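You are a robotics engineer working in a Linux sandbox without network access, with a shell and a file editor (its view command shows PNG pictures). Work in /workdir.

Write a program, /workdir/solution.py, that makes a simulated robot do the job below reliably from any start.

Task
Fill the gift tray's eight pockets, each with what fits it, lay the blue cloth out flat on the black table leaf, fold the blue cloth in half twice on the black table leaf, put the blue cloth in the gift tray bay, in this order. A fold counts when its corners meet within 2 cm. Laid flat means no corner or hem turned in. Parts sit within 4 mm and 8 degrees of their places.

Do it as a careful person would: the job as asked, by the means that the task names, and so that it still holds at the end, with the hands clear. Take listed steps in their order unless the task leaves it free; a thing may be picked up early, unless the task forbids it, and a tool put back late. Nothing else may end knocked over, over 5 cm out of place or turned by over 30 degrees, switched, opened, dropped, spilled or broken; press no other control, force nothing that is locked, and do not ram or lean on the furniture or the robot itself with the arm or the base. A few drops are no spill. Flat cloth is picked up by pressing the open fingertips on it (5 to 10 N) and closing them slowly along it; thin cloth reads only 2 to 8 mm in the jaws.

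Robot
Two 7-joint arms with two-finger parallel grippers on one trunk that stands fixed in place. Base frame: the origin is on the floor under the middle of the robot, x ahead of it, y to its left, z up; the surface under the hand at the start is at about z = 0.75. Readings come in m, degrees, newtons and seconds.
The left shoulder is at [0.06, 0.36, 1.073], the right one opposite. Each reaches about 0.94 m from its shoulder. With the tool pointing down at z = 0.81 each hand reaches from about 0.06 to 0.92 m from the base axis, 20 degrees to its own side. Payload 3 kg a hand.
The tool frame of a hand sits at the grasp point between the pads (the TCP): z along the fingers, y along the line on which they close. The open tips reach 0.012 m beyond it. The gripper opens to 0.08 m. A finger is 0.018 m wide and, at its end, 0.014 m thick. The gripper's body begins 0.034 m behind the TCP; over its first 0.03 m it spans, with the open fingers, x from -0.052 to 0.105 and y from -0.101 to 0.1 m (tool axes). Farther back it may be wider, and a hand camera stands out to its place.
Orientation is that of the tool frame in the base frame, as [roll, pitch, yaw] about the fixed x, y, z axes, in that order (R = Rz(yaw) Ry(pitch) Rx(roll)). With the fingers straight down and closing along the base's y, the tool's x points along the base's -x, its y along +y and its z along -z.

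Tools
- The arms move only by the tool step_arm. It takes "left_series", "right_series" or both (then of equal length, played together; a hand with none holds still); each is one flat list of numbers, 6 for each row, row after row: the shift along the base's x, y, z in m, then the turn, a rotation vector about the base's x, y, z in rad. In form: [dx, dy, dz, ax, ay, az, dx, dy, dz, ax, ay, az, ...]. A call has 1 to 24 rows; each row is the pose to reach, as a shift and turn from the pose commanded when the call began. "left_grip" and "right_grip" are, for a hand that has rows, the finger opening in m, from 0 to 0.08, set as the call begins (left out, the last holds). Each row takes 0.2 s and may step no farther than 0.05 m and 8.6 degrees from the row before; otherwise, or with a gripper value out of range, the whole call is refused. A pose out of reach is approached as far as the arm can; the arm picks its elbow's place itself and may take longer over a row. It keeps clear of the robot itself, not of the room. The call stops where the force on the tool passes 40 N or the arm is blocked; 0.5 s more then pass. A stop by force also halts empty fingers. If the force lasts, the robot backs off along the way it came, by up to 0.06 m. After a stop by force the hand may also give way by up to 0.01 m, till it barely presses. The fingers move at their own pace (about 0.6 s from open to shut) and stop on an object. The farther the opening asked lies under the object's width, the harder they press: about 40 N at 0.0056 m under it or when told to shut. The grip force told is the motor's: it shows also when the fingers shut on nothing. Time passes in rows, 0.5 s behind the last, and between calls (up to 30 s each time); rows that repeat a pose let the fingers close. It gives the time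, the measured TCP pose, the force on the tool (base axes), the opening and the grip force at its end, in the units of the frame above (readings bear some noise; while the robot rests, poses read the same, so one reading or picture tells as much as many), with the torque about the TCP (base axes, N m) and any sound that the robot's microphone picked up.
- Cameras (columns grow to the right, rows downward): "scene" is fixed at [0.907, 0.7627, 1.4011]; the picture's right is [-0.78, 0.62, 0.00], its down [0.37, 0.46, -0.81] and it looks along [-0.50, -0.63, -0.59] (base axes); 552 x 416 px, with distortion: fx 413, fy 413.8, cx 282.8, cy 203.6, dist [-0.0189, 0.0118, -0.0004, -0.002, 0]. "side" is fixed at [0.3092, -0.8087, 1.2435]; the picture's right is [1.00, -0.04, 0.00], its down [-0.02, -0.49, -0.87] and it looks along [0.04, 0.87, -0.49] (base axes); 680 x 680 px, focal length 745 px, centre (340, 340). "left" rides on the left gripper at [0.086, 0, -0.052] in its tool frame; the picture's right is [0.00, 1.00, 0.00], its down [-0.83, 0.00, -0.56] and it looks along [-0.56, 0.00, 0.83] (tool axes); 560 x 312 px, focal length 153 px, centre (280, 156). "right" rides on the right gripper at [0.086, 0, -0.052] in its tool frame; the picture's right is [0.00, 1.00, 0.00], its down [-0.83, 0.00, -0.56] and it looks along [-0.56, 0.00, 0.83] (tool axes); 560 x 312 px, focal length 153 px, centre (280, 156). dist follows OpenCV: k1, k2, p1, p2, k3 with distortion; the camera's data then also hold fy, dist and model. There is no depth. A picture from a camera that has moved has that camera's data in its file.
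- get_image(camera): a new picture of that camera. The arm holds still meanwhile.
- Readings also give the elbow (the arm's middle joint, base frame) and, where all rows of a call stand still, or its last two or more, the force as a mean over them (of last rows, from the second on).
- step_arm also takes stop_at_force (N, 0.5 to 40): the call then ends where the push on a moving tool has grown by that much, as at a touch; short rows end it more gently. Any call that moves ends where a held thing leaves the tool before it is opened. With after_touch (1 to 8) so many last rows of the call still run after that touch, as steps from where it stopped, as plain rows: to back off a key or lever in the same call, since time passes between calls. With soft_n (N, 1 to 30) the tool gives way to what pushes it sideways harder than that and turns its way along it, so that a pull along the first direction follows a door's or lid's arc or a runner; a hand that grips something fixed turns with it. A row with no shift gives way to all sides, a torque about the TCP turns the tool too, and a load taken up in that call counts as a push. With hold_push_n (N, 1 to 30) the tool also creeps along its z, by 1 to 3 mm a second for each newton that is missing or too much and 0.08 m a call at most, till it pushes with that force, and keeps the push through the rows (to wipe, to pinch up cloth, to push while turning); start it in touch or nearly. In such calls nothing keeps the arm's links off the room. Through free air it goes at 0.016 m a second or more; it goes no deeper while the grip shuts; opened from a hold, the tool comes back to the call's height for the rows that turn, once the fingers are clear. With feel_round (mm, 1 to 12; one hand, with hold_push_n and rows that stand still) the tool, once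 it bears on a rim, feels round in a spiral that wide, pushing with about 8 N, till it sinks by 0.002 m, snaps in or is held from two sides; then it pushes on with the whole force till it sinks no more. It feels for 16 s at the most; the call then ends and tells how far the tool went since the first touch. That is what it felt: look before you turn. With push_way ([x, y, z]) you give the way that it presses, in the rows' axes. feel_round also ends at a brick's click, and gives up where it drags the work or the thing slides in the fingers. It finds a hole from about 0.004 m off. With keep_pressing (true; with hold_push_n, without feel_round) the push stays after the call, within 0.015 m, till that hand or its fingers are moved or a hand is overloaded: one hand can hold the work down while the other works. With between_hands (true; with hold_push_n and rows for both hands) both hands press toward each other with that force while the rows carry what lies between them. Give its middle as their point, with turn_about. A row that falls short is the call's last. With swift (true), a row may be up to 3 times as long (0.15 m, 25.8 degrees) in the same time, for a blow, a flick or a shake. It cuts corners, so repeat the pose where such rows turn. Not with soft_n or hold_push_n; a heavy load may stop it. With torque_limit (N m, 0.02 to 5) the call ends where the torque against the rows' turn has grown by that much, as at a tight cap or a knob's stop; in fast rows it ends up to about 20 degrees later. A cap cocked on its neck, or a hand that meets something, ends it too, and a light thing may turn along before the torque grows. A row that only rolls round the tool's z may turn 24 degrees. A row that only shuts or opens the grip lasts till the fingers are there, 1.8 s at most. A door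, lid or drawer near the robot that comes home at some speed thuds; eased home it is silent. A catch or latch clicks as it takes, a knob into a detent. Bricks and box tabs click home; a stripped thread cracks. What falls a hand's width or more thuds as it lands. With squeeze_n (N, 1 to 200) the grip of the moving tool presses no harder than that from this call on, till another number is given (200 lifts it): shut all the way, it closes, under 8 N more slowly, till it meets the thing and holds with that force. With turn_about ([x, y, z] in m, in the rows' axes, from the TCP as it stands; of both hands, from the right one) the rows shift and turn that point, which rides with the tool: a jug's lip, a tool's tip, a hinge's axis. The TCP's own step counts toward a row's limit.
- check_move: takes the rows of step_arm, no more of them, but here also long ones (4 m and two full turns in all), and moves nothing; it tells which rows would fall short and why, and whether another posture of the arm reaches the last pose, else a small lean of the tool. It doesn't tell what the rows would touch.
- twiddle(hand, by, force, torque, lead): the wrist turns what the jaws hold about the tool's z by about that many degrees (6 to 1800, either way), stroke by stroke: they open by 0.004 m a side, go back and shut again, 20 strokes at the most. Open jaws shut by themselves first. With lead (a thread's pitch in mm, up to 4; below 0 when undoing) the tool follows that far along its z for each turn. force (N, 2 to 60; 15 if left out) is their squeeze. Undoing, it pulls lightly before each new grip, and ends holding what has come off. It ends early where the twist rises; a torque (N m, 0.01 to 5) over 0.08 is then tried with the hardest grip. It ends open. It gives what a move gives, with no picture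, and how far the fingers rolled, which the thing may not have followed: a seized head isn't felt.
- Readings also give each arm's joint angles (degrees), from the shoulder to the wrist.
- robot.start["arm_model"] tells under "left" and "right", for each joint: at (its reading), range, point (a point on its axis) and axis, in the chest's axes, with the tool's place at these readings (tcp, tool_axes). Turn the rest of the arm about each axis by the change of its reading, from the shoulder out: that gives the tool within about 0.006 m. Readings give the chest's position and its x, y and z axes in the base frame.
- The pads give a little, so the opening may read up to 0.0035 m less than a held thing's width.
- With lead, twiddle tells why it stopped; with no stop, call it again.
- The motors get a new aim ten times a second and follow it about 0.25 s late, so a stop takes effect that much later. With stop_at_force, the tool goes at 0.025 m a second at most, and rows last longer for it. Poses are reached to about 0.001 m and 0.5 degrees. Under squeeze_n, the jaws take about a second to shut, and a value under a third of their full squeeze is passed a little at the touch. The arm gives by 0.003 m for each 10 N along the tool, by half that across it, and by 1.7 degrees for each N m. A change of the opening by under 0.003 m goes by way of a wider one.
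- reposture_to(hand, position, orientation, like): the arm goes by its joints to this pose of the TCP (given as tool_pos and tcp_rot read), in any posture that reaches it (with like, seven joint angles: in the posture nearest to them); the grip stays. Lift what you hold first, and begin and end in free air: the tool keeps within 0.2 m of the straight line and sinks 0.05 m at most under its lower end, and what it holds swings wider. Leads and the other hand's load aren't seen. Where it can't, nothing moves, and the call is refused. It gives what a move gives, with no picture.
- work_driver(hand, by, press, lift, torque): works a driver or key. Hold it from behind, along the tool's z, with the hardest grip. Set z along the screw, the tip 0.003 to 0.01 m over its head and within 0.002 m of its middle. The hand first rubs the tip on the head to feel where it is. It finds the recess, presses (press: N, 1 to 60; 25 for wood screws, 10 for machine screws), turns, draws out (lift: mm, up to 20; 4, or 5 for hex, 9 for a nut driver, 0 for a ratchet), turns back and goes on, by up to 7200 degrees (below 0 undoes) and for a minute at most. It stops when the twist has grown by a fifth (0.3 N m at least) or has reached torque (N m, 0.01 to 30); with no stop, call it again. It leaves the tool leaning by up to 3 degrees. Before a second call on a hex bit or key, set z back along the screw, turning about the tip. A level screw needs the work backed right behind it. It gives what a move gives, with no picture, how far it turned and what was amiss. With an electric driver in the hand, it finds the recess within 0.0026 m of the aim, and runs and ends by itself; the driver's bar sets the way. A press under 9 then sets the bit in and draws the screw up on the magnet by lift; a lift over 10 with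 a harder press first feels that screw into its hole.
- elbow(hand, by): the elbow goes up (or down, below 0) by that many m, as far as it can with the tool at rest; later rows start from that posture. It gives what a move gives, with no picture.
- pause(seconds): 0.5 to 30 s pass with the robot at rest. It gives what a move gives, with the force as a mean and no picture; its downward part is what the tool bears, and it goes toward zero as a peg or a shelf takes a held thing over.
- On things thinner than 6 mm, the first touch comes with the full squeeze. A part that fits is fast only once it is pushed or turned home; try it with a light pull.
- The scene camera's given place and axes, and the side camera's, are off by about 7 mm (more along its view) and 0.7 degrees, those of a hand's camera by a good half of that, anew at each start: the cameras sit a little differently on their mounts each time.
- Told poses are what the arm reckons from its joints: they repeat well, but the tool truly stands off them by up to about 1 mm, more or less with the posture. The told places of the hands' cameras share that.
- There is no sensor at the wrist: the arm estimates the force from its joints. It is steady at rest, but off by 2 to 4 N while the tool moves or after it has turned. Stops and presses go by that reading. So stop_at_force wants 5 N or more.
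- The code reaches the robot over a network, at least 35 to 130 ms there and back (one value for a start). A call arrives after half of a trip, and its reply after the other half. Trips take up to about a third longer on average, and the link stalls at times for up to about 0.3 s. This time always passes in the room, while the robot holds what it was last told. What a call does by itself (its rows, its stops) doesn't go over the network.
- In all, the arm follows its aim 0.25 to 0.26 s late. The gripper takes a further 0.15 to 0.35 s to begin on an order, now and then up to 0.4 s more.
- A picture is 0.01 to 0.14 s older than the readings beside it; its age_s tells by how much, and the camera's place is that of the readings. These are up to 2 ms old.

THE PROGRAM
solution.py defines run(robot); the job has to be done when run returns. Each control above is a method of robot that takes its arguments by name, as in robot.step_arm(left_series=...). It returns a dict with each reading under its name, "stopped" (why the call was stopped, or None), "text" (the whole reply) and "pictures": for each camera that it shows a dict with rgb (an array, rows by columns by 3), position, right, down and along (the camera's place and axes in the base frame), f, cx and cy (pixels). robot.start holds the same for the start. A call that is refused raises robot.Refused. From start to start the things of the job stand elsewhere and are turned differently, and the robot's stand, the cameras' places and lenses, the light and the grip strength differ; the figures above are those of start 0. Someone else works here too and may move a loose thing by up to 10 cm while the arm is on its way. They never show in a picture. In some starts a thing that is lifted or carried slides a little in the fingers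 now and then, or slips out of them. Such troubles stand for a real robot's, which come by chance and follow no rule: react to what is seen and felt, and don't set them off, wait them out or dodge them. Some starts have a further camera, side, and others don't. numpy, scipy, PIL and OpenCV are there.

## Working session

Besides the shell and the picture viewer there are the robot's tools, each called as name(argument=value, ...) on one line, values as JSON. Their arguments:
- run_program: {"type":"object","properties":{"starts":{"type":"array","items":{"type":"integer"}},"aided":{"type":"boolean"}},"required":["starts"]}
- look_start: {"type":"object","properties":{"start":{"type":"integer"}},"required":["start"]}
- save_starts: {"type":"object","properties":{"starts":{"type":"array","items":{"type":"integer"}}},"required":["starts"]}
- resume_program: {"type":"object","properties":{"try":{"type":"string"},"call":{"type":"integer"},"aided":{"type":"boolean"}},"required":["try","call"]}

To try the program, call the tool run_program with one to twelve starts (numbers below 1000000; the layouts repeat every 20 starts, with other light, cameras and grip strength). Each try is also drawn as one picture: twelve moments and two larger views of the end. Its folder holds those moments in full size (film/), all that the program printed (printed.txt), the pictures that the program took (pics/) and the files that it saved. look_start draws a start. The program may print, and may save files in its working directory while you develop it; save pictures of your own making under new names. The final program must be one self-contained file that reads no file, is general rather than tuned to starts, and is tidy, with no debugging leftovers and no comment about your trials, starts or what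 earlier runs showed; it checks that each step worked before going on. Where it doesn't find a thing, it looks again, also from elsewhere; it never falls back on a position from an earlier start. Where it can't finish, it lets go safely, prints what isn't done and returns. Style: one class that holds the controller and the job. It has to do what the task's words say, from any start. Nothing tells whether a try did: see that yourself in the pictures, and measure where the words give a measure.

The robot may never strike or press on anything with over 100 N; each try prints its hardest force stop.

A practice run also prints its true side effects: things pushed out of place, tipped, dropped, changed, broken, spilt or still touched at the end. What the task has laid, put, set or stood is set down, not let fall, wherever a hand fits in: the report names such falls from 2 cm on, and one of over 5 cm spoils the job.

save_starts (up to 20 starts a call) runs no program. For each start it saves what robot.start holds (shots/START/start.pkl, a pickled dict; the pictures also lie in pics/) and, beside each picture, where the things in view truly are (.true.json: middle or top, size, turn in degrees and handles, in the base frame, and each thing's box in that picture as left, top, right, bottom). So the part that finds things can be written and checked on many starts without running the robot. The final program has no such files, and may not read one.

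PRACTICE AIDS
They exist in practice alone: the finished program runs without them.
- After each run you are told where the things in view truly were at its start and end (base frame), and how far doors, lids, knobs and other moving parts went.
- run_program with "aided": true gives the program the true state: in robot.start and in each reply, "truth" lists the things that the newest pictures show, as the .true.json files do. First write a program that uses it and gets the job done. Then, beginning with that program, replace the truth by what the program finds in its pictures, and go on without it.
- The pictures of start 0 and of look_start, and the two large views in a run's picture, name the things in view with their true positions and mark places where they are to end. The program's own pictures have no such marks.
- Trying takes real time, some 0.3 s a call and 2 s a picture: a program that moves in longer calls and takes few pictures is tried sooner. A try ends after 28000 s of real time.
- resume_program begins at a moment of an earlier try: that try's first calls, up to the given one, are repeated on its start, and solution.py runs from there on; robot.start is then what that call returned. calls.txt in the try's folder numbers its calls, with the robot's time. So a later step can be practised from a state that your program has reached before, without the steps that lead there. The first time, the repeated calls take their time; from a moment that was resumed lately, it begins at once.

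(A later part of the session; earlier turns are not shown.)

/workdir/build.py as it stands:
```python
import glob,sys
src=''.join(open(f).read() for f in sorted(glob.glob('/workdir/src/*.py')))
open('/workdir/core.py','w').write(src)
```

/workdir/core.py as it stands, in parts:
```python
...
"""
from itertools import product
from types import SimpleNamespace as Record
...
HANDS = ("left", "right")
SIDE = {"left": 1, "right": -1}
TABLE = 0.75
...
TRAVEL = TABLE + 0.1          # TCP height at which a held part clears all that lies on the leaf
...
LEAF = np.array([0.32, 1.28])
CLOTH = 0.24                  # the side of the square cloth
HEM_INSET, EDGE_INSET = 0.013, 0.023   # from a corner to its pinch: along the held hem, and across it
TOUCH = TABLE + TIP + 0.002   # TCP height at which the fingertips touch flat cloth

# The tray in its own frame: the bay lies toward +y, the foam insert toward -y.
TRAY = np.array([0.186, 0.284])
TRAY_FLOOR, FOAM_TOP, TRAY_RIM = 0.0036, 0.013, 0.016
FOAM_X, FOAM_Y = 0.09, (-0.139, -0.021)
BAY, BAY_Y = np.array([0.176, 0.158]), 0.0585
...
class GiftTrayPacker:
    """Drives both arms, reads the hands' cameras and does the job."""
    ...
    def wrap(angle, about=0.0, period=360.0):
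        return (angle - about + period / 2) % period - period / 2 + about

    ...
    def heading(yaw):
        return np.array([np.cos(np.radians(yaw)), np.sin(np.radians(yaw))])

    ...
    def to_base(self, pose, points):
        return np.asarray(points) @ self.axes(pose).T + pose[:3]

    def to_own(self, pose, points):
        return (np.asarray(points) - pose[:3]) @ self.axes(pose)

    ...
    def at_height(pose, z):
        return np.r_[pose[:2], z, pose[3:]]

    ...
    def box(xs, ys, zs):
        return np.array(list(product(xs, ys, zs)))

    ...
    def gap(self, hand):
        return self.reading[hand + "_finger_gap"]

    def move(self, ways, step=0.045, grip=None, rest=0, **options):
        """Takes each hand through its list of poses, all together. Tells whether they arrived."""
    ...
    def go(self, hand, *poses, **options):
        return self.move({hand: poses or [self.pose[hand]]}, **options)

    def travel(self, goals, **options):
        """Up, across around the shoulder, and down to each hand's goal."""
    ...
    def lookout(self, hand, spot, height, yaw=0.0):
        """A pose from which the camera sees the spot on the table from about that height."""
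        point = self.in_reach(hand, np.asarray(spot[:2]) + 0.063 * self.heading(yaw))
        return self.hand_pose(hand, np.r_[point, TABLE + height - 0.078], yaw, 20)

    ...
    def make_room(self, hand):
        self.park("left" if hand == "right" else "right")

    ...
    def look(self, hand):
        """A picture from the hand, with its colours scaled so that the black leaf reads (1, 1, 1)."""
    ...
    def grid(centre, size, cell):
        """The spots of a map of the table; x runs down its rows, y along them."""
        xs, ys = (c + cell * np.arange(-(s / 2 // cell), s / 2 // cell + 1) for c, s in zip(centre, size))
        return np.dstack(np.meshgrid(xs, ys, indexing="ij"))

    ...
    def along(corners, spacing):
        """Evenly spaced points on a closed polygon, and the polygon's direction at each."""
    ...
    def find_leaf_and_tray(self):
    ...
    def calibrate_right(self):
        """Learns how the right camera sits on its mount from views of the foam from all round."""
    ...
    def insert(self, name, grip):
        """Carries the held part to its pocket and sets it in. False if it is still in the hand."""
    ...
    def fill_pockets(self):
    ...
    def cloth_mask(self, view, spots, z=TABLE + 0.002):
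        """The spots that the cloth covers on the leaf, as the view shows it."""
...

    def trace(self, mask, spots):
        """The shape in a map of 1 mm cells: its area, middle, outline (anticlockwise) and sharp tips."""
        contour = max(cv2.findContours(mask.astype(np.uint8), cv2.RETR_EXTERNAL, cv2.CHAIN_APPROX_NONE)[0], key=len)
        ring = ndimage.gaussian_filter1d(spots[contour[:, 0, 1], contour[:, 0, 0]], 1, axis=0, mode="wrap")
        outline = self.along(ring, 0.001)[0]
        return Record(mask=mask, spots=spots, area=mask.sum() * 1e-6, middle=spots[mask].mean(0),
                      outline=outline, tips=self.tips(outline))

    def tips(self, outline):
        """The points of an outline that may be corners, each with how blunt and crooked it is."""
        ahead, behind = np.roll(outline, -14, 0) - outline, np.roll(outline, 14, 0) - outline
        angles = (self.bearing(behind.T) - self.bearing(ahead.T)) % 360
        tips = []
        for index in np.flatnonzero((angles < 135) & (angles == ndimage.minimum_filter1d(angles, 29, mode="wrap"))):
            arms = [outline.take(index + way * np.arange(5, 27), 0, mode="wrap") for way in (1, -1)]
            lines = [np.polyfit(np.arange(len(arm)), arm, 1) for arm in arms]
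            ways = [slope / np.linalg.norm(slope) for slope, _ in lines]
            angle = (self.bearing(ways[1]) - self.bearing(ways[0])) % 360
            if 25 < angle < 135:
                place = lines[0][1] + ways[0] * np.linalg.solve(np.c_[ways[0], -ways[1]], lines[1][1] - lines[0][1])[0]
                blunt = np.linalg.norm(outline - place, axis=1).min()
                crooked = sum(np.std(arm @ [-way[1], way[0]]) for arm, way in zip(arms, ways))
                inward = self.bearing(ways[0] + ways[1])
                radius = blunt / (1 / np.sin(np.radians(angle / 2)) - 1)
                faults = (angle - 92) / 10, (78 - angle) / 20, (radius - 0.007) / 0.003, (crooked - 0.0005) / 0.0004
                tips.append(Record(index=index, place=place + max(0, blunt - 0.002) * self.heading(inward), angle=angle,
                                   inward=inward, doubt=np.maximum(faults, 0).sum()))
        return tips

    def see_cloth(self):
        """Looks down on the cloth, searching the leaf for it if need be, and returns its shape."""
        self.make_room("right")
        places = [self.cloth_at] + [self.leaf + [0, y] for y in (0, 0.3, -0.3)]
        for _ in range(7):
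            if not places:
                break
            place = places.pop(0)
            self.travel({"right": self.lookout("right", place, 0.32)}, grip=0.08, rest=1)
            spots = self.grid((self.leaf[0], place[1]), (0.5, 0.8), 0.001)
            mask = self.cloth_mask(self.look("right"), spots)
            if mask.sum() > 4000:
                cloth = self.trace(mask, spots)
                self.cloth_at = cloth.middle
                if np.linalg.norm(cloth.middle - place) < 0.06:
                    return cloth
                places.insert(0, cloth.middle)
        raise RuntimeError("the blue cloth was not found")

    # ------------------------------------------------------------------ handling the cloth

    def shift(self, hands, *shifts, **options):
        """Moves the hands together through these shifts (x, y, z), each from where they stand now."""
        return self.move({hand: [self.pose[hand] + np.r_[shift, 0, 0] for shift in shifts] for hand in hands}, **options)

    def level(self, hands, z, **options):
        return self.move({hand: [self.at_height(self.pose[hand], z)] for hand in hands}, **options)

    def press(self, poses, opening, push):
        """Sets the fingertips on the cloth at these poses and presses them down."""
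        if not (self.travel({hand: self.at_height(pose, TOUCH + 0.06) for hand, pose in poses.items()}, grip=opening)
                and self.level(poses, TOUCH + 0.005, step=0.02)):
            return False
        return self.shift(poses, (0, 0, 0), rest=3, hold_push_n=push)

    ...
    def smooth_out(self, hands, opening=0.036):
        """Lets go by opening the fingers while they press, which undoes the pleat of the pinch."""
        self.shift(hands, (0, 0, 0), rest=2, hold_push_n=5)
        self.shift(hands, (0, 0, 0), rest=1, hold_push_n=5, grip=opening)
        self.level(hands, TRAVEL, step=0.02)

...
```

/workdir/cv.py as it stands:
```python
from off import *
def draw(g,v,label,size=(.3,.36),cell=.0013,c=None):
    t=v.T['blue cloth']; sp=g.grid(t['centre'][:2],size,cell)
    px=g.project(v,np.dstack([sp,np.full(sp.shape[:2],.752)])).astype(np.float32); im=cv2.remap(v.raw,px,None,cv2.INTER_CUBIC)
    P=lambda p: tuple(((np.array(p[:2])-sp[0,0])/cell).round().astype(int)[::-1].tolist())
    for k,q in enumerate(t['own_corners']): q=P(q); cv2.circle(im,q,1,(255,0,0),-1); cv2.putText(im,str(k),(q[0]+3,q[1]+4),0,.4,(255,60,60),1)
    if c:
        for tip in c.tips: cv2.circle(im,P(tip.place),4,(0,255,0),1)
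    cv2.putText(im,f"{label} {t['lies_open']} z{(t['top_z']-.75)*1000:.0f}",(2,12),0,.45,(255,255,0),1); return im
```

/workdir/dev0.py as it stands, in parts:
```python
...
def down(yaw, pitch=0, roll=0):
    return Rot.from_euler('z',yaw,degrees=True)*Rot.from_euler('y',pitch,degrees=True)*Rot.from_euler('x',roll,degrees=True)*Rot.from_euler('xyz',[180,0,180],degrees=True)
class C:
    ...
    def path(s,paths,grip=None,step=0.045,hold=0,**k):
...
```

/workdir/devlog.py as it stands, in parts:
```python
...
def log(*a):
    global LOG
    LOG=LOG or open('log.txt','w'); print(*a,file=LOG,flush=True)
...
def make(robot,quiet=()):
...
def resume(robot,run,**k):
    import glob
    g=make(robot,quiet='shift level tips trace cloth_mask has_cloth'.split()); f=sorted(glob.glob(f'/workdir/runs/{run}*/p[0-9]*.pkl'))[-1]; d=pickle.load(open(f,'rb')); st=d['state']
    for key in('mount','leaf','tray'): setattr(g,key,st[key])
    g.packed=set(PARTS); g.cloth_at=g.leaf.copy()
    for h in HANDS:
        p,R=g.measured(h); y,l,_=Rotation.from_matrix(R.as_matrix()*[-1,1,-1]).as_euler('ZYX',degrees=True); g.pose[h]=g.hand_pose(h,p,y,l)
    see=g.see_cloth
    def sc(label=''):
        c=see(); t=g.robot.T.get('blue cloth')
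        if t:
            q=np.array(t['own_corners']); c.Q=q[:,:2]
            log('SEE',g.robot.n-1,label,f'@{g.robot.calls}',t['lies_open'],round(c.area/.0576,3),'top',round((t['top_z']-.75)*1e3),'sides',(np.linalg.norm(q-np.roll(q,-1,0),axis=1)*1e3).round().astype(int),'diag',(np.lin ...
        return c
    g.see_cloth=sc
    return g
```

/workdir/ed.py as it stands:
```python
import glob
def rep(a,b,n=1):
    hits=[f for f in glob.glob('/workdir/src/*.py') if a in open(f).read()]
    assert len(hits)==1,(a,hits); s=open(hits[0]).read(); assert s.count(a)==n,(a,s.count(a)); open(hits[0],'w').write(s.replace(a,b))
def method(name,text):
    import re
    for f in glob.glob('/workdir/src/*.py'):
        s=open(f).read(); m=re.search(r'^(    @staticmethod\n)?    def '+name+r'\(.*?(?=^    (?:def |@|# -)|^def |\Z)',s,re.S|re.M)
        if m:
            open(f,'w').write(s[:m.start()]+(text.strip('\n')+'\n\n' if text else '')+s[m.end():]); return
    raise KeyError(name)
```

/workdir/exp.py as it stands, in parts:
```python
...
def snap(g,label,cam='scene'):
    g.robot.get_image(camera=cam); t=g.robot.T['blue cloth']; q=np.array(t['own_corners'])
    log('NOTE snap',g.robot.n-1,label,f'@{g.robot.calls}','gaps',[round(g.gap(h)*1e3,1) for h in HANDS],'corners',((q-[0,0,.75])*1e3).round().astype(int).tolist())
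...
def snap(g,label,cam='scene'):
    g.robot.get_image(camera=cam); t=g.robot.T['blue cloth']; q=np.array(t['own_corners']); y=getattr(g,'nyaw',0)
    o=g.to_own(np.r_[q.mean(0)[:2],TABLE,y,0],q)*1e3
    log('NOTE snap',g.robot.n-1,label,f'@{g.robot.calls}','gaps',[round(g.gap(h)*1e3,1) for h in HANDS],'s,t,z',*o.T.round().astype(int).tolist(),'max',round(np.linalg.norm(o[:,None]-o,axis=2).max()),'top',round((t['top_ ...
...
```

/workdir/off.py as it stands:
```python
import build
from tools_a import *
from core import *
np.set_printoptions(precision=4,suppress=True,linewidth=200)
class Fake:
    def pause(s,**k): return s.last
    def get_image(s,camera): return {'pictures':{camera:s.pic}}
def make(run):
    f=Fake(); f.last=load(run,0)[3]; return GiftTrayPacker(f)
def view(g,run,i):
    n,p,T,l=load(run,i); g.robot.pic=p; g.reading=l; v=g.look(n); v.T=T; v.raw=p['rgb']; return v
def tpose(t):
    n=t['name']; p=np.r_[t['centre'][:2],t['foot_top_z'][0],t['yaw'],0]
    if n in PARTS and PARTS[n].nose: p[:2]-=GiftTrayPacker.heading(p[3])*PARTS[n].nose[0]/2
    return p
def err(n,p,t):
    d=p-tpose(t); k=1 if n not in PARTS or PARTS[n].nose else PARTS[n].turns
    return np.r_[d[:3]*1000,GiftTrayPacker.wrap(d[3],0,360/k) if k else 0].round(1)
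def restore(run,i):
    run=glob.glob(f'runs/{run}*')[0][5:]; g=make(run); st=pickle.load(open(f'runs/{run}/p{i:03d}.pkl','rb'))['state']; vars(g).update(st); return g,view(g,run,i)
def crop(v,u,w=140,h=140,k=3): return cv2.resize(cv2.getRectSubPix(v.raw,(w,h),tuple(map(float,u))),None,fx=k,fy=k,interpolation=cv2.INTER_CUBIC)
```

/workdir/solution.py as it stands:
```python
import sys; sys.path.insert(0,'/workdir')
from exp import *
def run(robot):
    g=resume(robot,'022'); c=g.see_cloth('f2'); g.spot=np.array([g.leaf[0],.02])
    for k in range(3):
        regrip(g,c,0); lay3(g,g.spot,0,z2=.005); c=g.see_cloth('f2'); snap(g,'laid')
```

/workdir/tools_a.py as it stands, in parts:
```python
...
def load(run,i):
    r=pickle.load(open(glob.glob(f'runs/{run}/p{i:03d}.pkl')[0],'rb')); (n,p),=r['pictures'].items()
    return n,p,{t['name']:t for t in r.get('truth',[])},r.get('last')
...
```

View /workdir/tmp/a.png

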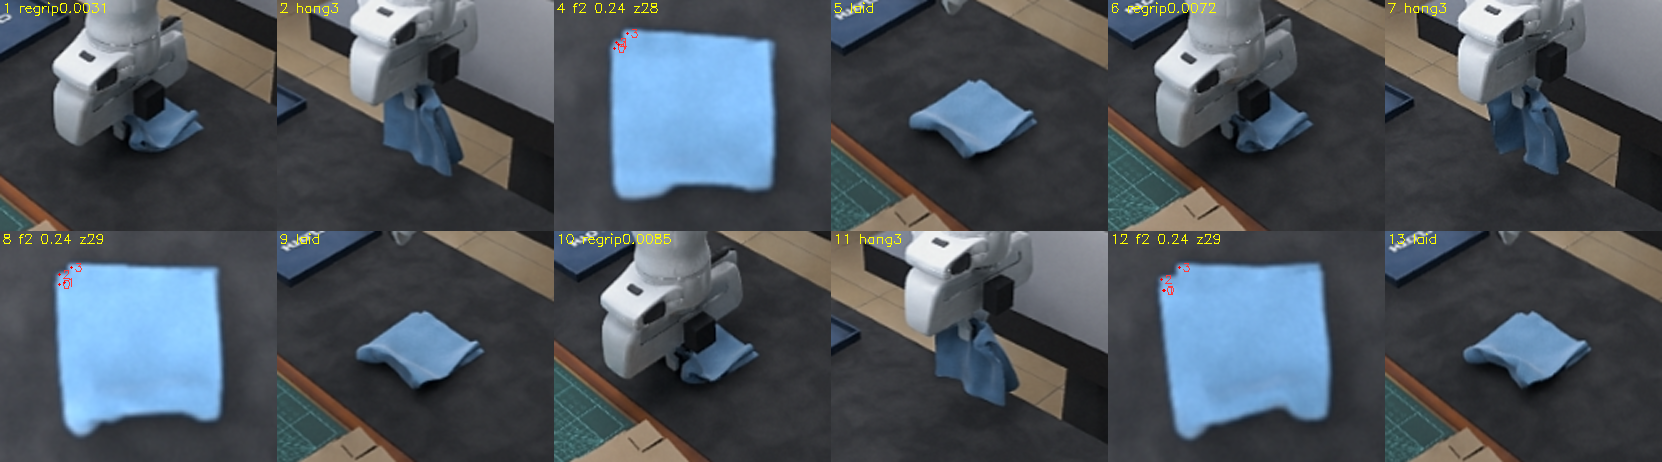

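```bash
cd /workdir && cat tmp/c2.py | head -20; cat > tmp/c3.py <<'EOF'
import sys; sys.path.insert(0,'/workdir')
from cv import *
ims=[]; seen=set()
for d in sorted(glob.glob('runs/02[1-4]*')):
    s=int(d.split('start')[1])%20
    if s in seen: continue
    best=None
    for i in range(len(glob.glob(d+'/p*.pkl'))):
        n,p,T,l=load(d[5:],i)
        if n!='right' or 'blue cloth' not in T: continue
        e=np.linalg.norm(np.array(T['blue cloth']['centre'][:2])-p['position'][:2])+abs(p['position'][2]-1.07)
        if best is None or e<best[0]: best=e,i
    try: g,v=restore(d[5:],best[1])
    except Exception as e: print(d,e); continue
    seen.add(s); t=v.T['blue cloth']; sp=g.grid(t['centre'][:2],(.4,.4),.001); c=g.trace(g.cloth_mask(v,sp),sp); Q=np.array(t['own_corners'])[:,:2]
    print(s,d[5:],best[1],len(c.outline),*[f"{np.linalg.norm(Q-p.place,axis=1).argmin() if np.linalg.norm(Q-p.place,axis=1).min()<.015 else '-'}:{p.doubt:.1f}/{p.inward:.0f}/{p.index}" for p in c.tips])
    ims.append((s,draw(g,v,str(s),(.26,.28),c=c)))
grid([i for s,i in sorted(ims,key=lambda x:x[0])],8)
EOF
python3 tmp/c3.py
```

```text
import sys,re; sys.path.insert(0,'.')
from cv import *
for s in S21:
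    run=f'021_start{s}'; g=make(run); v=view(g,run,8); t=v.T['blue cloth']; T=truth(s%20); g.tray=tpose(T['gift tray']); g.leaf=np.array(T['black table leaf']['top'][:2])
    sp=g.grid(t['centre'][:2],(.5,.6),.001); c=g.trace(g.cloth_mask(v,sp),sp); Q=np.array(t['own_corners'])[:,:2]; o=[]
    for tip in c.tips:
        d=np.linalg.norm(Q-tip.place,axis=1); o.append(f"{'*'+str(d.argmin()) if d.min()<.012 else '-'} {tip.angle:.0f} {tip.radius*1e3:.0f} {tip.crooked*1e3:.1f}")
    print(s,round(c.area/.0576,2),t['lies_open'],' | '.join(o))
runs/021_start21 'state'
runs/021_start22 'state'
runs/021_start23 'state'
runs/021_start24 'state'
runs/021_start25 'state'
runs/021_start26 'state'
runs/021_start28 'state'
runs/021_start29 'state'
runs/021_start33 'state'
runs/021_start34 'state'
runs/021_start38 'state'
runs/021_start39 'state'
12 022_start32 10 634 2:0.1/47/179 3:0.1/-130/417 0:0.0/-102/561 -:5.0/-2/632
runs/023_start20 'NoneType' object is not subscriptable
runs/023_start30 'NoneType' object is not subscriptable
runs/023_start37 'NoneType' object is not subscriptable
runs/023_start41 'NoneType' object is not subscriptable
runs/023_start46 'NoneType' object is not subscriptable
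runs/023_start59 'NoneType' object is not subscriptable
0 024_start20 10 686 2:0.1/71/227 -:5.7/160/305 3:0.0/-112/461 0:0.0/-109/610
10 024_start30 10 605 2:1.4/10/147 0:1.6/-79/503 -:3.0/-30/566
17 024_start37 10 672 2:0.0/66/235 3:0.0/-110/468 0:0.0/-103/608 -:2.8/-31/662
1 024_start41 10 598 2:4.1/-11/149 -:7.4/-117/412 0:0.0/-121/492 -:0.9/-53/546
6 024_start46 110 639 -:0.2/110/233 3:0.0/-93/431 0:0.0/-86/569 -:4.4/6/637
19 024_start59 10 665 -:5.6/4/150 2:0.0/102/238 -:5.8/167/318 3:0.7/-122/470 0:0.3/-104/580 -:2.4/-44/637
```

View /workdir/tmp/a.png

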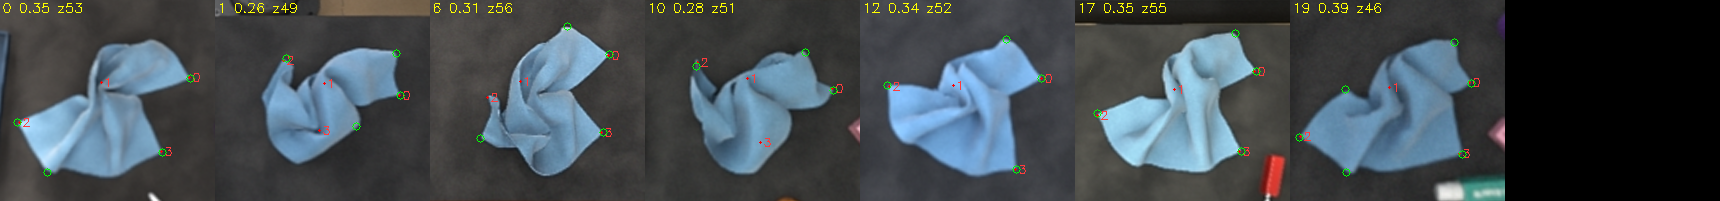

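```bash
cd /workdir && cat > src/h_cloth.py <<'EOF'
    # ------------------------------------------------------------------ holding the cloth

    def level(self, hands, z, **options):
        return self.move({hand: [self.at_height(self.pose[hand], z)] for hand in hands}, **options)

    def stay(self, hands, **options):
        return self.move({hand: [self.pose[hand]] for hand in hands}, **options)

    def press(self, poses, opening, push):
        """Sets the fingertips on the cloth at these poses and presses them down."""
        if not self.travel({hand: self.at_height(pose, TOUCH + 0.05) for hand, pose in poses.items()}, grip=opening):
            return False
        self.level(poses, TOUCH + 0.006, step=0.005, stop_at_force=10)
        return (self.stay(poses, rest=3, hold_push_n=push)
                and all(np.linalg.norm((self.pose[hand] - pose)[:3]) < 0.02 for hand, pose in poses.items()))

    def pinch(self, poses, opening=0.034, thickness=ONE_PLY):
        """Pinches the cloth up at these poses. If a hand has less than that in its jaws, all let go again."""
        if self.press(poses, opening, 7):
            self.stay(poses, rest=1, hold_push_n=7, grip=0, squeeze_n=7.5)
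            self.stay(poses, rest=1, hold_push_n=4, grip=0, squeeze_n=30)
            if self.has_cloth(poses, thickness):
                return True
            self.smooth_out(poses, opening)
        self.level(poses, TRAVEL, step=0.02)
        return False

    def has_cloth(self, hands, thickness=ONE_PLY):
        return all(thickness < self.gap(hand) < 0.014 for hand in hands)

    def let_go(self, hands):
        self.stay(hands, grip=0.016)
        self.level(hands, TRAVEL, step=0.02)
        return True

    def smooth_out(self, hands, opening=0.036):
        """Lets go by opening the fingers while they press, which undoes the pleat of the pinch."""
        self.stay(hands, rest=2, hold_push_n=5)
        self.stay(hands, rest=1, hold_push_n=5, grip=opening)
        self.level(hands, TRAVEL, step=0.02)
        return True

    def slide(self, poses, shifts, opening):
        """Presses on the cloth and slides each hand by its shift."""
        if self.press(poses, opening, 5):
            self.move({hand: [self.pose[hand] + np.r_[shifts[hand], 0, 0, 0]] for hand in poses}, step=0.004, hold_push_n=5)
        self.level(poses, TRAVEL, step=0.02)

    def abreast(self, hold, station):
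        """The poses of the holding hands, back to back about a station (x, y, z, bearing from right to left)."""
        bearing = station[3]
        return {hand: np.r_[station[:2] + SIDE[hand] * hold.span / 2 * self.heading(bearing), station[2],
                            (bearing - 180, hold.lean) if hand == "left" else (bearing, 0)] for hand in hold.hands}

    def carry(self, hold, *stations, step=0.02, **options):
        """Takes the hands through these stations. Tells whether they got there with the cloth."""
        way = []
        for station in stations:
            turns = int(abs(station[3] - hold.station[3]) / 7) + 2
            way += [self.abreast(hold, at) for at in np.linspace(hold.station, station, turns)[1:]]
            hold.station = np.array(station)
        return (self.move({hand: [poses[hand] for poses in way] for hand in hold.hands}, step=step, **options)
                and self.has_cloth(hold.hands))

    def lift(self, hold):
        x, y, z, bearing = hold.station
        return self.carry(hold, (x, y, max(z, TOUCH + hold.hang - 0.02), bearing), step=0.015)

    def swing_down(self, hold, end, bearing, way=1, drag=0.05, floor=0.0):
        """Lays the hanging cloth down along an arc, so that it trails behind the hands, which stop at end."""
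        ahead, angles = way * self.heading(bearing - 90), np.radians(np.arange(0, 91, 10))
        behind = 0.02 + hold.hang * (1 - np.sin(angles)) + (drag - 0.02) * (1 - angles / angles[-1])
        points = [(behind[0], hold.hang + 0.04)] + list(zip(behind, SKIM + (hold.hang - SKIM) * np.cos(angles)))
        stations = [np.r_[end - back * ahead, TOUCH + floor + z, bearing] for back, z in points + [(0, hold.low)]]
        return self.lift(hold) and self.carry(hold, stations[0], rest=2) and self.carry(hold, *stations[1:])

    def draw_on(self, hold, end):
        """Lowers the hanging cloth in front of the leaf and draws it on over the edge, which irons it."""
        edge = self.leaf[0] - LEAF[0] / 2
        x = edge - np.clip((edge - STAND) / 4, 0.02, 0.035)
        shoulder = self.shoulder("left")
        y = min(end[1], shoulder[1] - 0.11 - np.sqrt(max(0, 0.27 ** 2 - (x - shoulder[0]) ** 2)))
        skim = TOUCH + SKIM
        return (self.lift(hold) and self.carry(hold, (x, y, TOUCH + hold.hang + 0.03, 90), rest=2)
                and self.carry(hold, (x, y, skim, 90), (edge, (y + end[1]) / 2, skim, 90), (edge + 0.03, end[1], skim, 90),
                               (end[0] - 0.05, end[1], skim, 90), (*end, TOUCH + hold.low, 90)))

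    def put_back(self):
        """Sets the cloth down on the leaf if a hand still holds it."""
        hands = [hand for hand in HANDS if self.has_cloth([hand])]
        if not hands:
            return
        self.level(HANDS, TABLE + 0.37, step=0.03)
        back = self.spot[0] - np.mean([self.pose[hand][0] for hand in hands])
        self.move({hand: [self.pose[hand] + [back, 0, 0, 0, 0]] for hand in HANDS}, step=0.03)
        hand = hands[-1]
        self.stay(set(HANDS) - {hand}, grip=0.04)
        self.make_room(hand)
        way = [np.r_[self.spot + [0, 0.07 + y * SIDE[hand]], z, -45 * SIDE[hand], 0]
               for y, z in ((-0.17, TABLE + 0.37), (-0.17, TABLE + 0.33), (0.15, TOUCH + SKIM), (0.18, TOUCH + 0.006))]
        if self.go(hand, *way, step=0.025) or self.pose[hand][0] > self.leaf[0] - 0.1:
            self.go(hand, self.at_height(self.pose[hand], TOUCH + 0.006), stop_at_force=10)
            self.smooth_out([hand])

    # ------------------------------------------------------------------ laying the cloth flat

    def choose_hem(self, cloth, last):
        """The two tips that most likely end one hem, for the left and the right hand, and the way (1 or -1 along x)
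        in which that hem leads. last is the way that was tried before."""
        choices = []
        for first, second in permutations(cloth.tips, 2):
            length = (second.index - first.index) % len(cloth.outline) * 0.001
            chord = second.place - first.place
            for way, left, right in ((1, second, first), (-1, first, second)):
                cost = min(first.doubt, 6) + min(second.doubt, 6) + (self.wrap(self.bearing(way * chord) - 90) / 55) ** 2
                cost += min(max((length - CLOTH - 0.015) / 0.015, (CLOTH - 0.02 - length) / 0.05, 0), 5 + 5 * length)
                cost += 0.7 * (way < 0) + 1.6 * (way == last) + 8 * (length < 0.1)
                choices.append((cost, left, right, way))
        return min(choices, key=lambda choice: choice[0])[1:]

    def corner_pose(self, hand, tip, way):
        """The pinch at a corner of the hem that is to lead that way."""
        sense = way * SIDE[hand]
        hem = tip.inward + 45 * sense
        spot = tip.place + HEM_INSET * self.heading(hem) + EDGE_INSET * self.heading(hem - 90 * sense)
        spot = spot + max(0, 85 - tip.angle) * 0.0003 * self.heading(tip.inward)
        return np.r_[spot, TOUCH, np.clip(self.wrap(hem + 90 * SIDE[hand]), -110, 110) - 90 * SIDE[hand], 0]

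    def bring_near(self, cloth, tips):
        """Slides the cloth toward the work spot if one of the tips is out of the hands' room. Tells whether it did."""
        places = np.array([tip.place for tip in tips]) - self.spot
        shift = np.maximum((-0.135, -0.24) - places.min(0), 0) + np.minimum((0.135, 0.26) - places.max(0), 0)
        if not shift.any():
            return False
        inner = cloth.spots.reshape(-1, 2)[ndimage.distance_transform_edt(cloth.mask).argmax()]
        hand = "left" if inner[1] > 0.1 else "right"
        self.make_room(hand)
        self.slide({hand: np.r_[inner, TOUCH, 0, 0]}, {hand: shift + 0.01 * np.sign(shift)}, 0.06)
        return True

    def take_hem(self, left, right, way):
        """Takes a corner in each hand and lifts the cloth; the left one is drawn aside first to make room."""
        pose = self.corner_pose("left", left, way)
        self.make_room("left")
        if not self.pinch({"left": pose}):
            return None
        spot = right.place + (CLOTH - 0.04) * self.heading(np.clip(self.wrap(self.bearing(left.place - right.place), 90), 60, 120))
        spot[0] = np.clip(spot[0], self.spot[0] - 0.1, self.spot[0] + 0.1)
        self.go("left", self.at_height(pose, TOUCH + 0.03), np.r_[spot, TOUCH + 0.04, np.clip(pose[3], -125, -55), 0], step=0.02)
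        self.travel({"right": self.at_height(self.corner_pose("right", right, way), TRAVEL)}, grip=0.08, rest=1)
        right = self.find_tip(right, self.look("right"))
        if not (right and np.linalg.norm(right.place - spot) > 0.17 and self.pinch({"right": self.corner_pose("right", right, way)})):
            return None
        station = np.r_[self.spot, TABLE + CLOTH + 0.03, 90]
        hold = Record(hands=HANDS, span=0.17, lean=0, hang=CLOTH - 0.04, low=0.003, station=station)
        if not (self.level(HANDS, TRAVEL, step=0.03) and self.carry(hold, station, step=0.03)):
            return None
        hold.span = CLOTH - 2 * HEM_INSET - 0.004
        if not self.carry(hold, station, step=0.003, stop_at_force=7):
            hold.span = self.pose["left"][1] - self.pose["right"][1] - 0.008
        return hold

    def drape(self, left, right, way):
        """Lifts the cloth by the hem between the two tips and lays it out on the work spot."""
        hold = self.take_hem(left, right, way)
        if not hold:
            return False
        end = self.spot + [way * (CLOTH / 2 - EDGE_INSET - 0.012), 0]
        laid = self.draw_on(hold, end) if way > 0 else self.swing_down(hold, end - [0.01, 0], 90, way, 0.07)
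        return laid and self.smooth_out(HANDS)

    def lay_flat(self):
        """Drapes the cloth by one hem after another till it lies flat. Returns its shape, or None."""
        way = 0
        for _ in range(12):
            cloth = self.see_cloth()
            if self.is_flat(cloth):
                return cloth
            left, right, choice = self.choose_hem(cloth, way)
            if not self.bring_near(cloth, (left, right)):
                way, self.cloth_at = choice, self.spot
                if not self.drape(left, right, way):
                    self.put_back()
        return None

    # ------------------------------------------------------------------ folding and packing the cloth

    def take_crease(self, hold, opening, thickness):
        """Pinches a pleat up at the hold's station; the hands line up apart before they close in."""
        above = self.at_height(hold.station, TRAVEL)
        if len(hold.hands) > 1:
            self.travel(self.abreast(Record(**{**vars(hold), "span": 0.24}), above), grip=opening)
            self.move({hand: [pose] for hand, pose in self.abreast(hold, above).items()}, step=0.015)
        return self.pinch(self.abreast(hold, hold.station), opening, thickness)

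    def fold_once(self, cloth):
        """Lifts the flat cloth by its middle line and lays it down doubled, aslant for the next fold."""
        bearing = self.wrap(cloth.yaw, 90, 90)
        middle = cloth.centre - 0.0045 * self.heading(bearing - 90)
        hold = Record(hands=HANDS, span=CLOTH - 0.045, lean=0, hang=0.11, low=0.012, station=np.r_[middle, TOUCH, bearing])
        return (self.take_crease(hold, 0.036, ONE_PLY) and self.swing_down(hold, self.spot + [0.035, 0.06], 135)
                and self.let_go(HANDS))

    def fold_again(self, strip):
        """Lifts both plies of the strip by its middle and lays it down doubled, with the new crease standing up."""
        bearing = self.wrap(strip.yaw, 90, 180)
        middle = strip.centre - 0.005 * self.heading(bearing - 90) - 0.003 * self.heading(bearing)
        hold = Record(hands=HANDS, span=0.102, lean=-16, hang=0.1, low=0.005, station=np.r_[middle, TOUCH, bearing])
        done = (self.take_crease(hold, 0.066, TWO_PLIES) and self.draw_on(hold, self.spot + [0.03, 0])
                and self.let_go(HANDS))
        if not any(self.has_cloth([hand]) for hand in HANDS):
            hold.span = 0.24
            self.carry(hold, self.at_height(hold.station, TRAVEL))
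        return done

    def fold(self):
        """Lays the cloth flat and folds it twice, afresh if a fold comes out crooked. Returns its shape, or None."""
        for _ in range(4):
            cloth = self.lay_flat()
            if cloth is None:
                return None
            for step, was, wanted in ((self.fold_once, self.is_flat, self.is_strip), (self.fold_again, self.is_strip, self.is_square)):
                for _ in range(3):
                    if was(cloth):
                        if not step(cloth):
                            self.put_back()
                        cloth = self.see_cloth()
                if not wanted(cloth):
                    break
            else:
                return cloth
        return None

    def move_folded(self, cloth, middle, yaw, floor):
        """Takes the folded cloth by its standing crease and lays it down about middle, the crease toward yaw."""
        ahead = self.wrap(cloth.yaw, 0, 90)
        own = (cloth.outline - cloth.centre) @ np.c_[self.heading(ahead), self.heading(ahead + 90)]
        crease = cloth.centre + (own[np.abs(own[:, 1]) < 0.02, 0].max() - 0.015) * self.heading(ahead)
        hold = Record(hands=["right"], span=0, lean=0, hang=0.095, low=0.012, station=np.r_[crease, TOUCH, ahead + 90])
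        return (self.take_crease(hold, 0.06, TWO_PLIES)
                and self.swing_down(hold, middle + 0.05 * self.heading(yaw), yaw + 90, floor=floor) and self.let_go(hold.hands))

EOF
python3 - <<'EOF'
from ed import *
rep("from itertools import product","from itertools import permutations, product")
rep("CLOTH = 0.24  ","CLOTH = 0.25  ")
rep("fingertips touch flat cloth\n","""fingertips touch flat cloth
SKIM = 0.02                   # room under the fingertips for cloth that is drawn along
ONE_PLY, TWO_PLIES = 0.0007, 0.0022    # the least that a pleat of cloth reads in the jaws
STAND = 0.17                  # x of the front of the robot's stand
""")
method('trace','''
    def trace(self, mask, spots):
        """The shape in a map of 1 mm cells: its area, middle, outline (anticlockwise) and tips, and the rectangle
        round it: centre, size (the shorter side first) and yaw (of the shorter side)."""
        contour = max(cv2.findContours(mask.astype(np.uint8), cv2.RETR_EXTERNAL, cv2.CHAIN_APPROX_NONE)[0], key=len)
        ring = ndimage.gaussian_filter1d(spots[contour[:, 0, 1], contour[:, 0, 0]], 1, axis=0, mode="wrap")
        outline = self.along(ring, 0.001)[0]
        centre, size, yaw = cv2.minAreaRect((outline * 1000).astype(np.float32))
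        return Record(mask=mask, spots=spots, area=mask.sum() * 1e-6, middle=spots[mask].mean(0), outline=outline,
                      tips=self.tips(outline), centre=np.array(centre) / 1000, size=np.sort(size) / 1000,
                      yaw=yaw + 90 * (size[0] > size[1]))
''')
rep("""doubt=np.maximum(faults, 0).sum()))
        return tips
""","""doubt=np.maximum(faults, 0).sum()))
        for outward in (-120, -60, 60, 120):
            index = (outline @ self.heading(outward)).argmax()
            if all(np.linalg.norm(tip.place - outline[index]) > 0.03 for tip in tips):
                tips.append(Record(index=index, place=outline[index], angle=135, inward=outward + 180, doubt=6))
        return tips

    def find_tip(self, tip, view):
        \"\"\"The same tip as it lies now in a close view, or None.\"\"\"
        spots = self.grid(tip.place, (0.2, 0.2), 0.001)
        mask = self.cloth_mask(view, spots)
        tips = [found for found in (self.trace(mask, spots).tips if mask.sum() > 500 else [])
                if np.linalg.norm(found.place - tip.place) < 0.05 and abs(self.wrap(found.inward - tip.inward)) < 50]
        return min(tips, key=lambda found: np.linalg.norm(found.place - tip.place), default=None)

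    @staticmethod
    def fills(cloth, least, most, share):
        \"\"\"Whether the cloth's shape is a rectangle of a size between these two.\"\"\"
        return bool((cloth.size > least).all() and (cloth.size < most).all() and cloth.area > share * cloth.size.prod())

    def is_flat(self, cloth):
        corners = [tip for tip in cloth.tips if tip.doubt < 3 and np.linalg.norm(tip.place - cloth.centre) > 0.66 * CLOTH]
        return len(corners) == 4 and cloth.area > 0.94 * CLOTH ** 2 and self.fills(cloth, CLOTH - 0.009, CLOTH + 0.016, 0.92)

    def is_strip(self, cloth):
        return self.fills(cloth, (CLOTH / 2 - 0.01, CLOTH - 0.01), (CLOTH / 2 + 0.01, CLOTH + 0.014), 0.9)

    def is_square(self, cloth):
        return self.fills(cloth, CLOTH / 2 - 0.012, CLOTH / 2 + 0.014, 0.87)
""")
EOF
cat > src/z_run.py <<'EOF'
    def choose_spot(self):
        """The spot on the leaf for the work on the cloth: before the robot, and clear of the tray."""
        corners = self.to_base(self.tray, self.box(*np.outer(TRAY / 2, (-1, 1)), (0,)))
        self.spot = self.cloth_at = np.array([self.leaf[0] - 0.02, max(0, corners[:, 1].max() + CLOTH / 2 + 0.04)])

    def run(self):
        self.find_leaf_and_tray()
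        self.calibrate_right()
        self.fill_pockets()
        self.choose_spot()


def run(robot):
    GiftTrayPacker(robot).run()
EOF
python3 - <<'EOF'
s=open('/workdir/devlog.py').read()
a=s.index("    see=g.see_cloth\n")
s=s[:a]+'''    return watch(g)
CQ='stay level tips trace cloth_mask has_cloth abreast fills corner_pose lift'.split()
def watch(g):
    see=g.see_cloth
    def sc(label=''):
        c=see(); t=g.robot.T.get('blue cloth')
        if t:
            q=np.array(t['own_corners']); c.Q=q[:,:2]; I=lambda a:str((np.array(a)*1e3).round().astype(int).tolist()).replace(' ','')
            kind='FLAT' if GiftTrayPacker.is_flat(g,c) else 'STRIP' if GiftTrayPacker.is_strip(g,c) else 'SQUARE' if GiftTrayPacker.is_square(g,c) else '?'
            D=np.linalg.norm(q[:,None]-q,axis=2); sides=D[range(4),[1,2,3,0]]
            if D.max()<.05: o=q-q.mean(0); x=['s',I(o[:,0]),'t',I(o[:,1]),'z',I(q[:,2]-.75),'MAX',I(D.max())]
            elif np.sort(sides)[1]<.03 and c.size[1]>.22:
                y=g.wrap(c.yaw,45,180); o=g.to_own(np.r_[c.centre,.75,y,0],q); x=['s',I(o[:,0]),'t',I(o[:,1]),'z',I(o[:,2])]
            else: x=[I(sides),*[f"{np.linalg.norm(c.Q-p.place,axis=1).argmin() if np.linalg.norm(c.Q-p.place,axis=1).min()<.012 else '-'}:{p.doubt:.1f}" for p in c.tips if p.doubt<5]]
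            log('SEE',g.robot.n-1,label+kind,f'@{g.robot.calls}',t['lies_open'],round(c.area/.0625,2),I(c.size),round(c.area/c.size.prod(),2),f"z{(t['top_z']-.75)*1e3:.0f}",*x)
        return c
    g.see_cloth=sc
    ch=g.choose_hem
    def choose(c,last):
        l,r,w=ch(c,last); N=lambda p:np.linalg.norm(c.Q-p.place,axis=1).argmin() if np.linalg.norm(c.Q-p.place,axis=1).min()<.012 else '-'
        if hasattr(c,'Q'): log('NOTE hem',N(l),N(r),w)
        return l,r,w
    g.choose_hem=choose
    for k in 'pinch take_hem carry find_tip'.split():
        def w(*a,f=getattr(g,k),k=k,**kw):
            r=f(*a,**kw)
            if not r and not(k=='carry' and a[0].span==.24): log('NOTE no',k,f'@{g.robot.calls}',[g.gap(h) for h in HANDS],(g.reading['stopped'] or '')[:80])
            return r
        setattr(g,k,w)
    return g
'''
s=s.replace("quiet='shift level tips trace cloth_mask has_cloth'.split()","quiet=CQ")
open('/workdir/devlog.py','w').write(s)
EOF
cat > sol_full.py <<'EOF'
import sys; sys.path.insert(0,'/workdir')
from exp import *
def run(robot):
    t=time.time(); g=watch(make(robot,CQ))
    try:
        g.run(); log('NOTE packed',len(g.packed),g.robot.calls)
        c=g.fold()
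        if c:
            B=g.to_base(g.tray,[0,BAY_Y,0])[:2]; g.nyaw=g.wrap(g.tray[3],0,90)
            if not g.move_folded(c,B,g.nyaw,TRAY_FLOOR): g.put_back()
            g.travel({'right':g.lookout('right',B,.22)}); snap(g,'bay','right')
    except Exception: log(traceback.format_exc()); print('EXC')
    print(len(g.packed),round(time.time()-t),g.robot.calls)
EOF
cp sol_full.py solution.py; python3 build.py; python3 -c "import exp"
```

```text
(no output)
```

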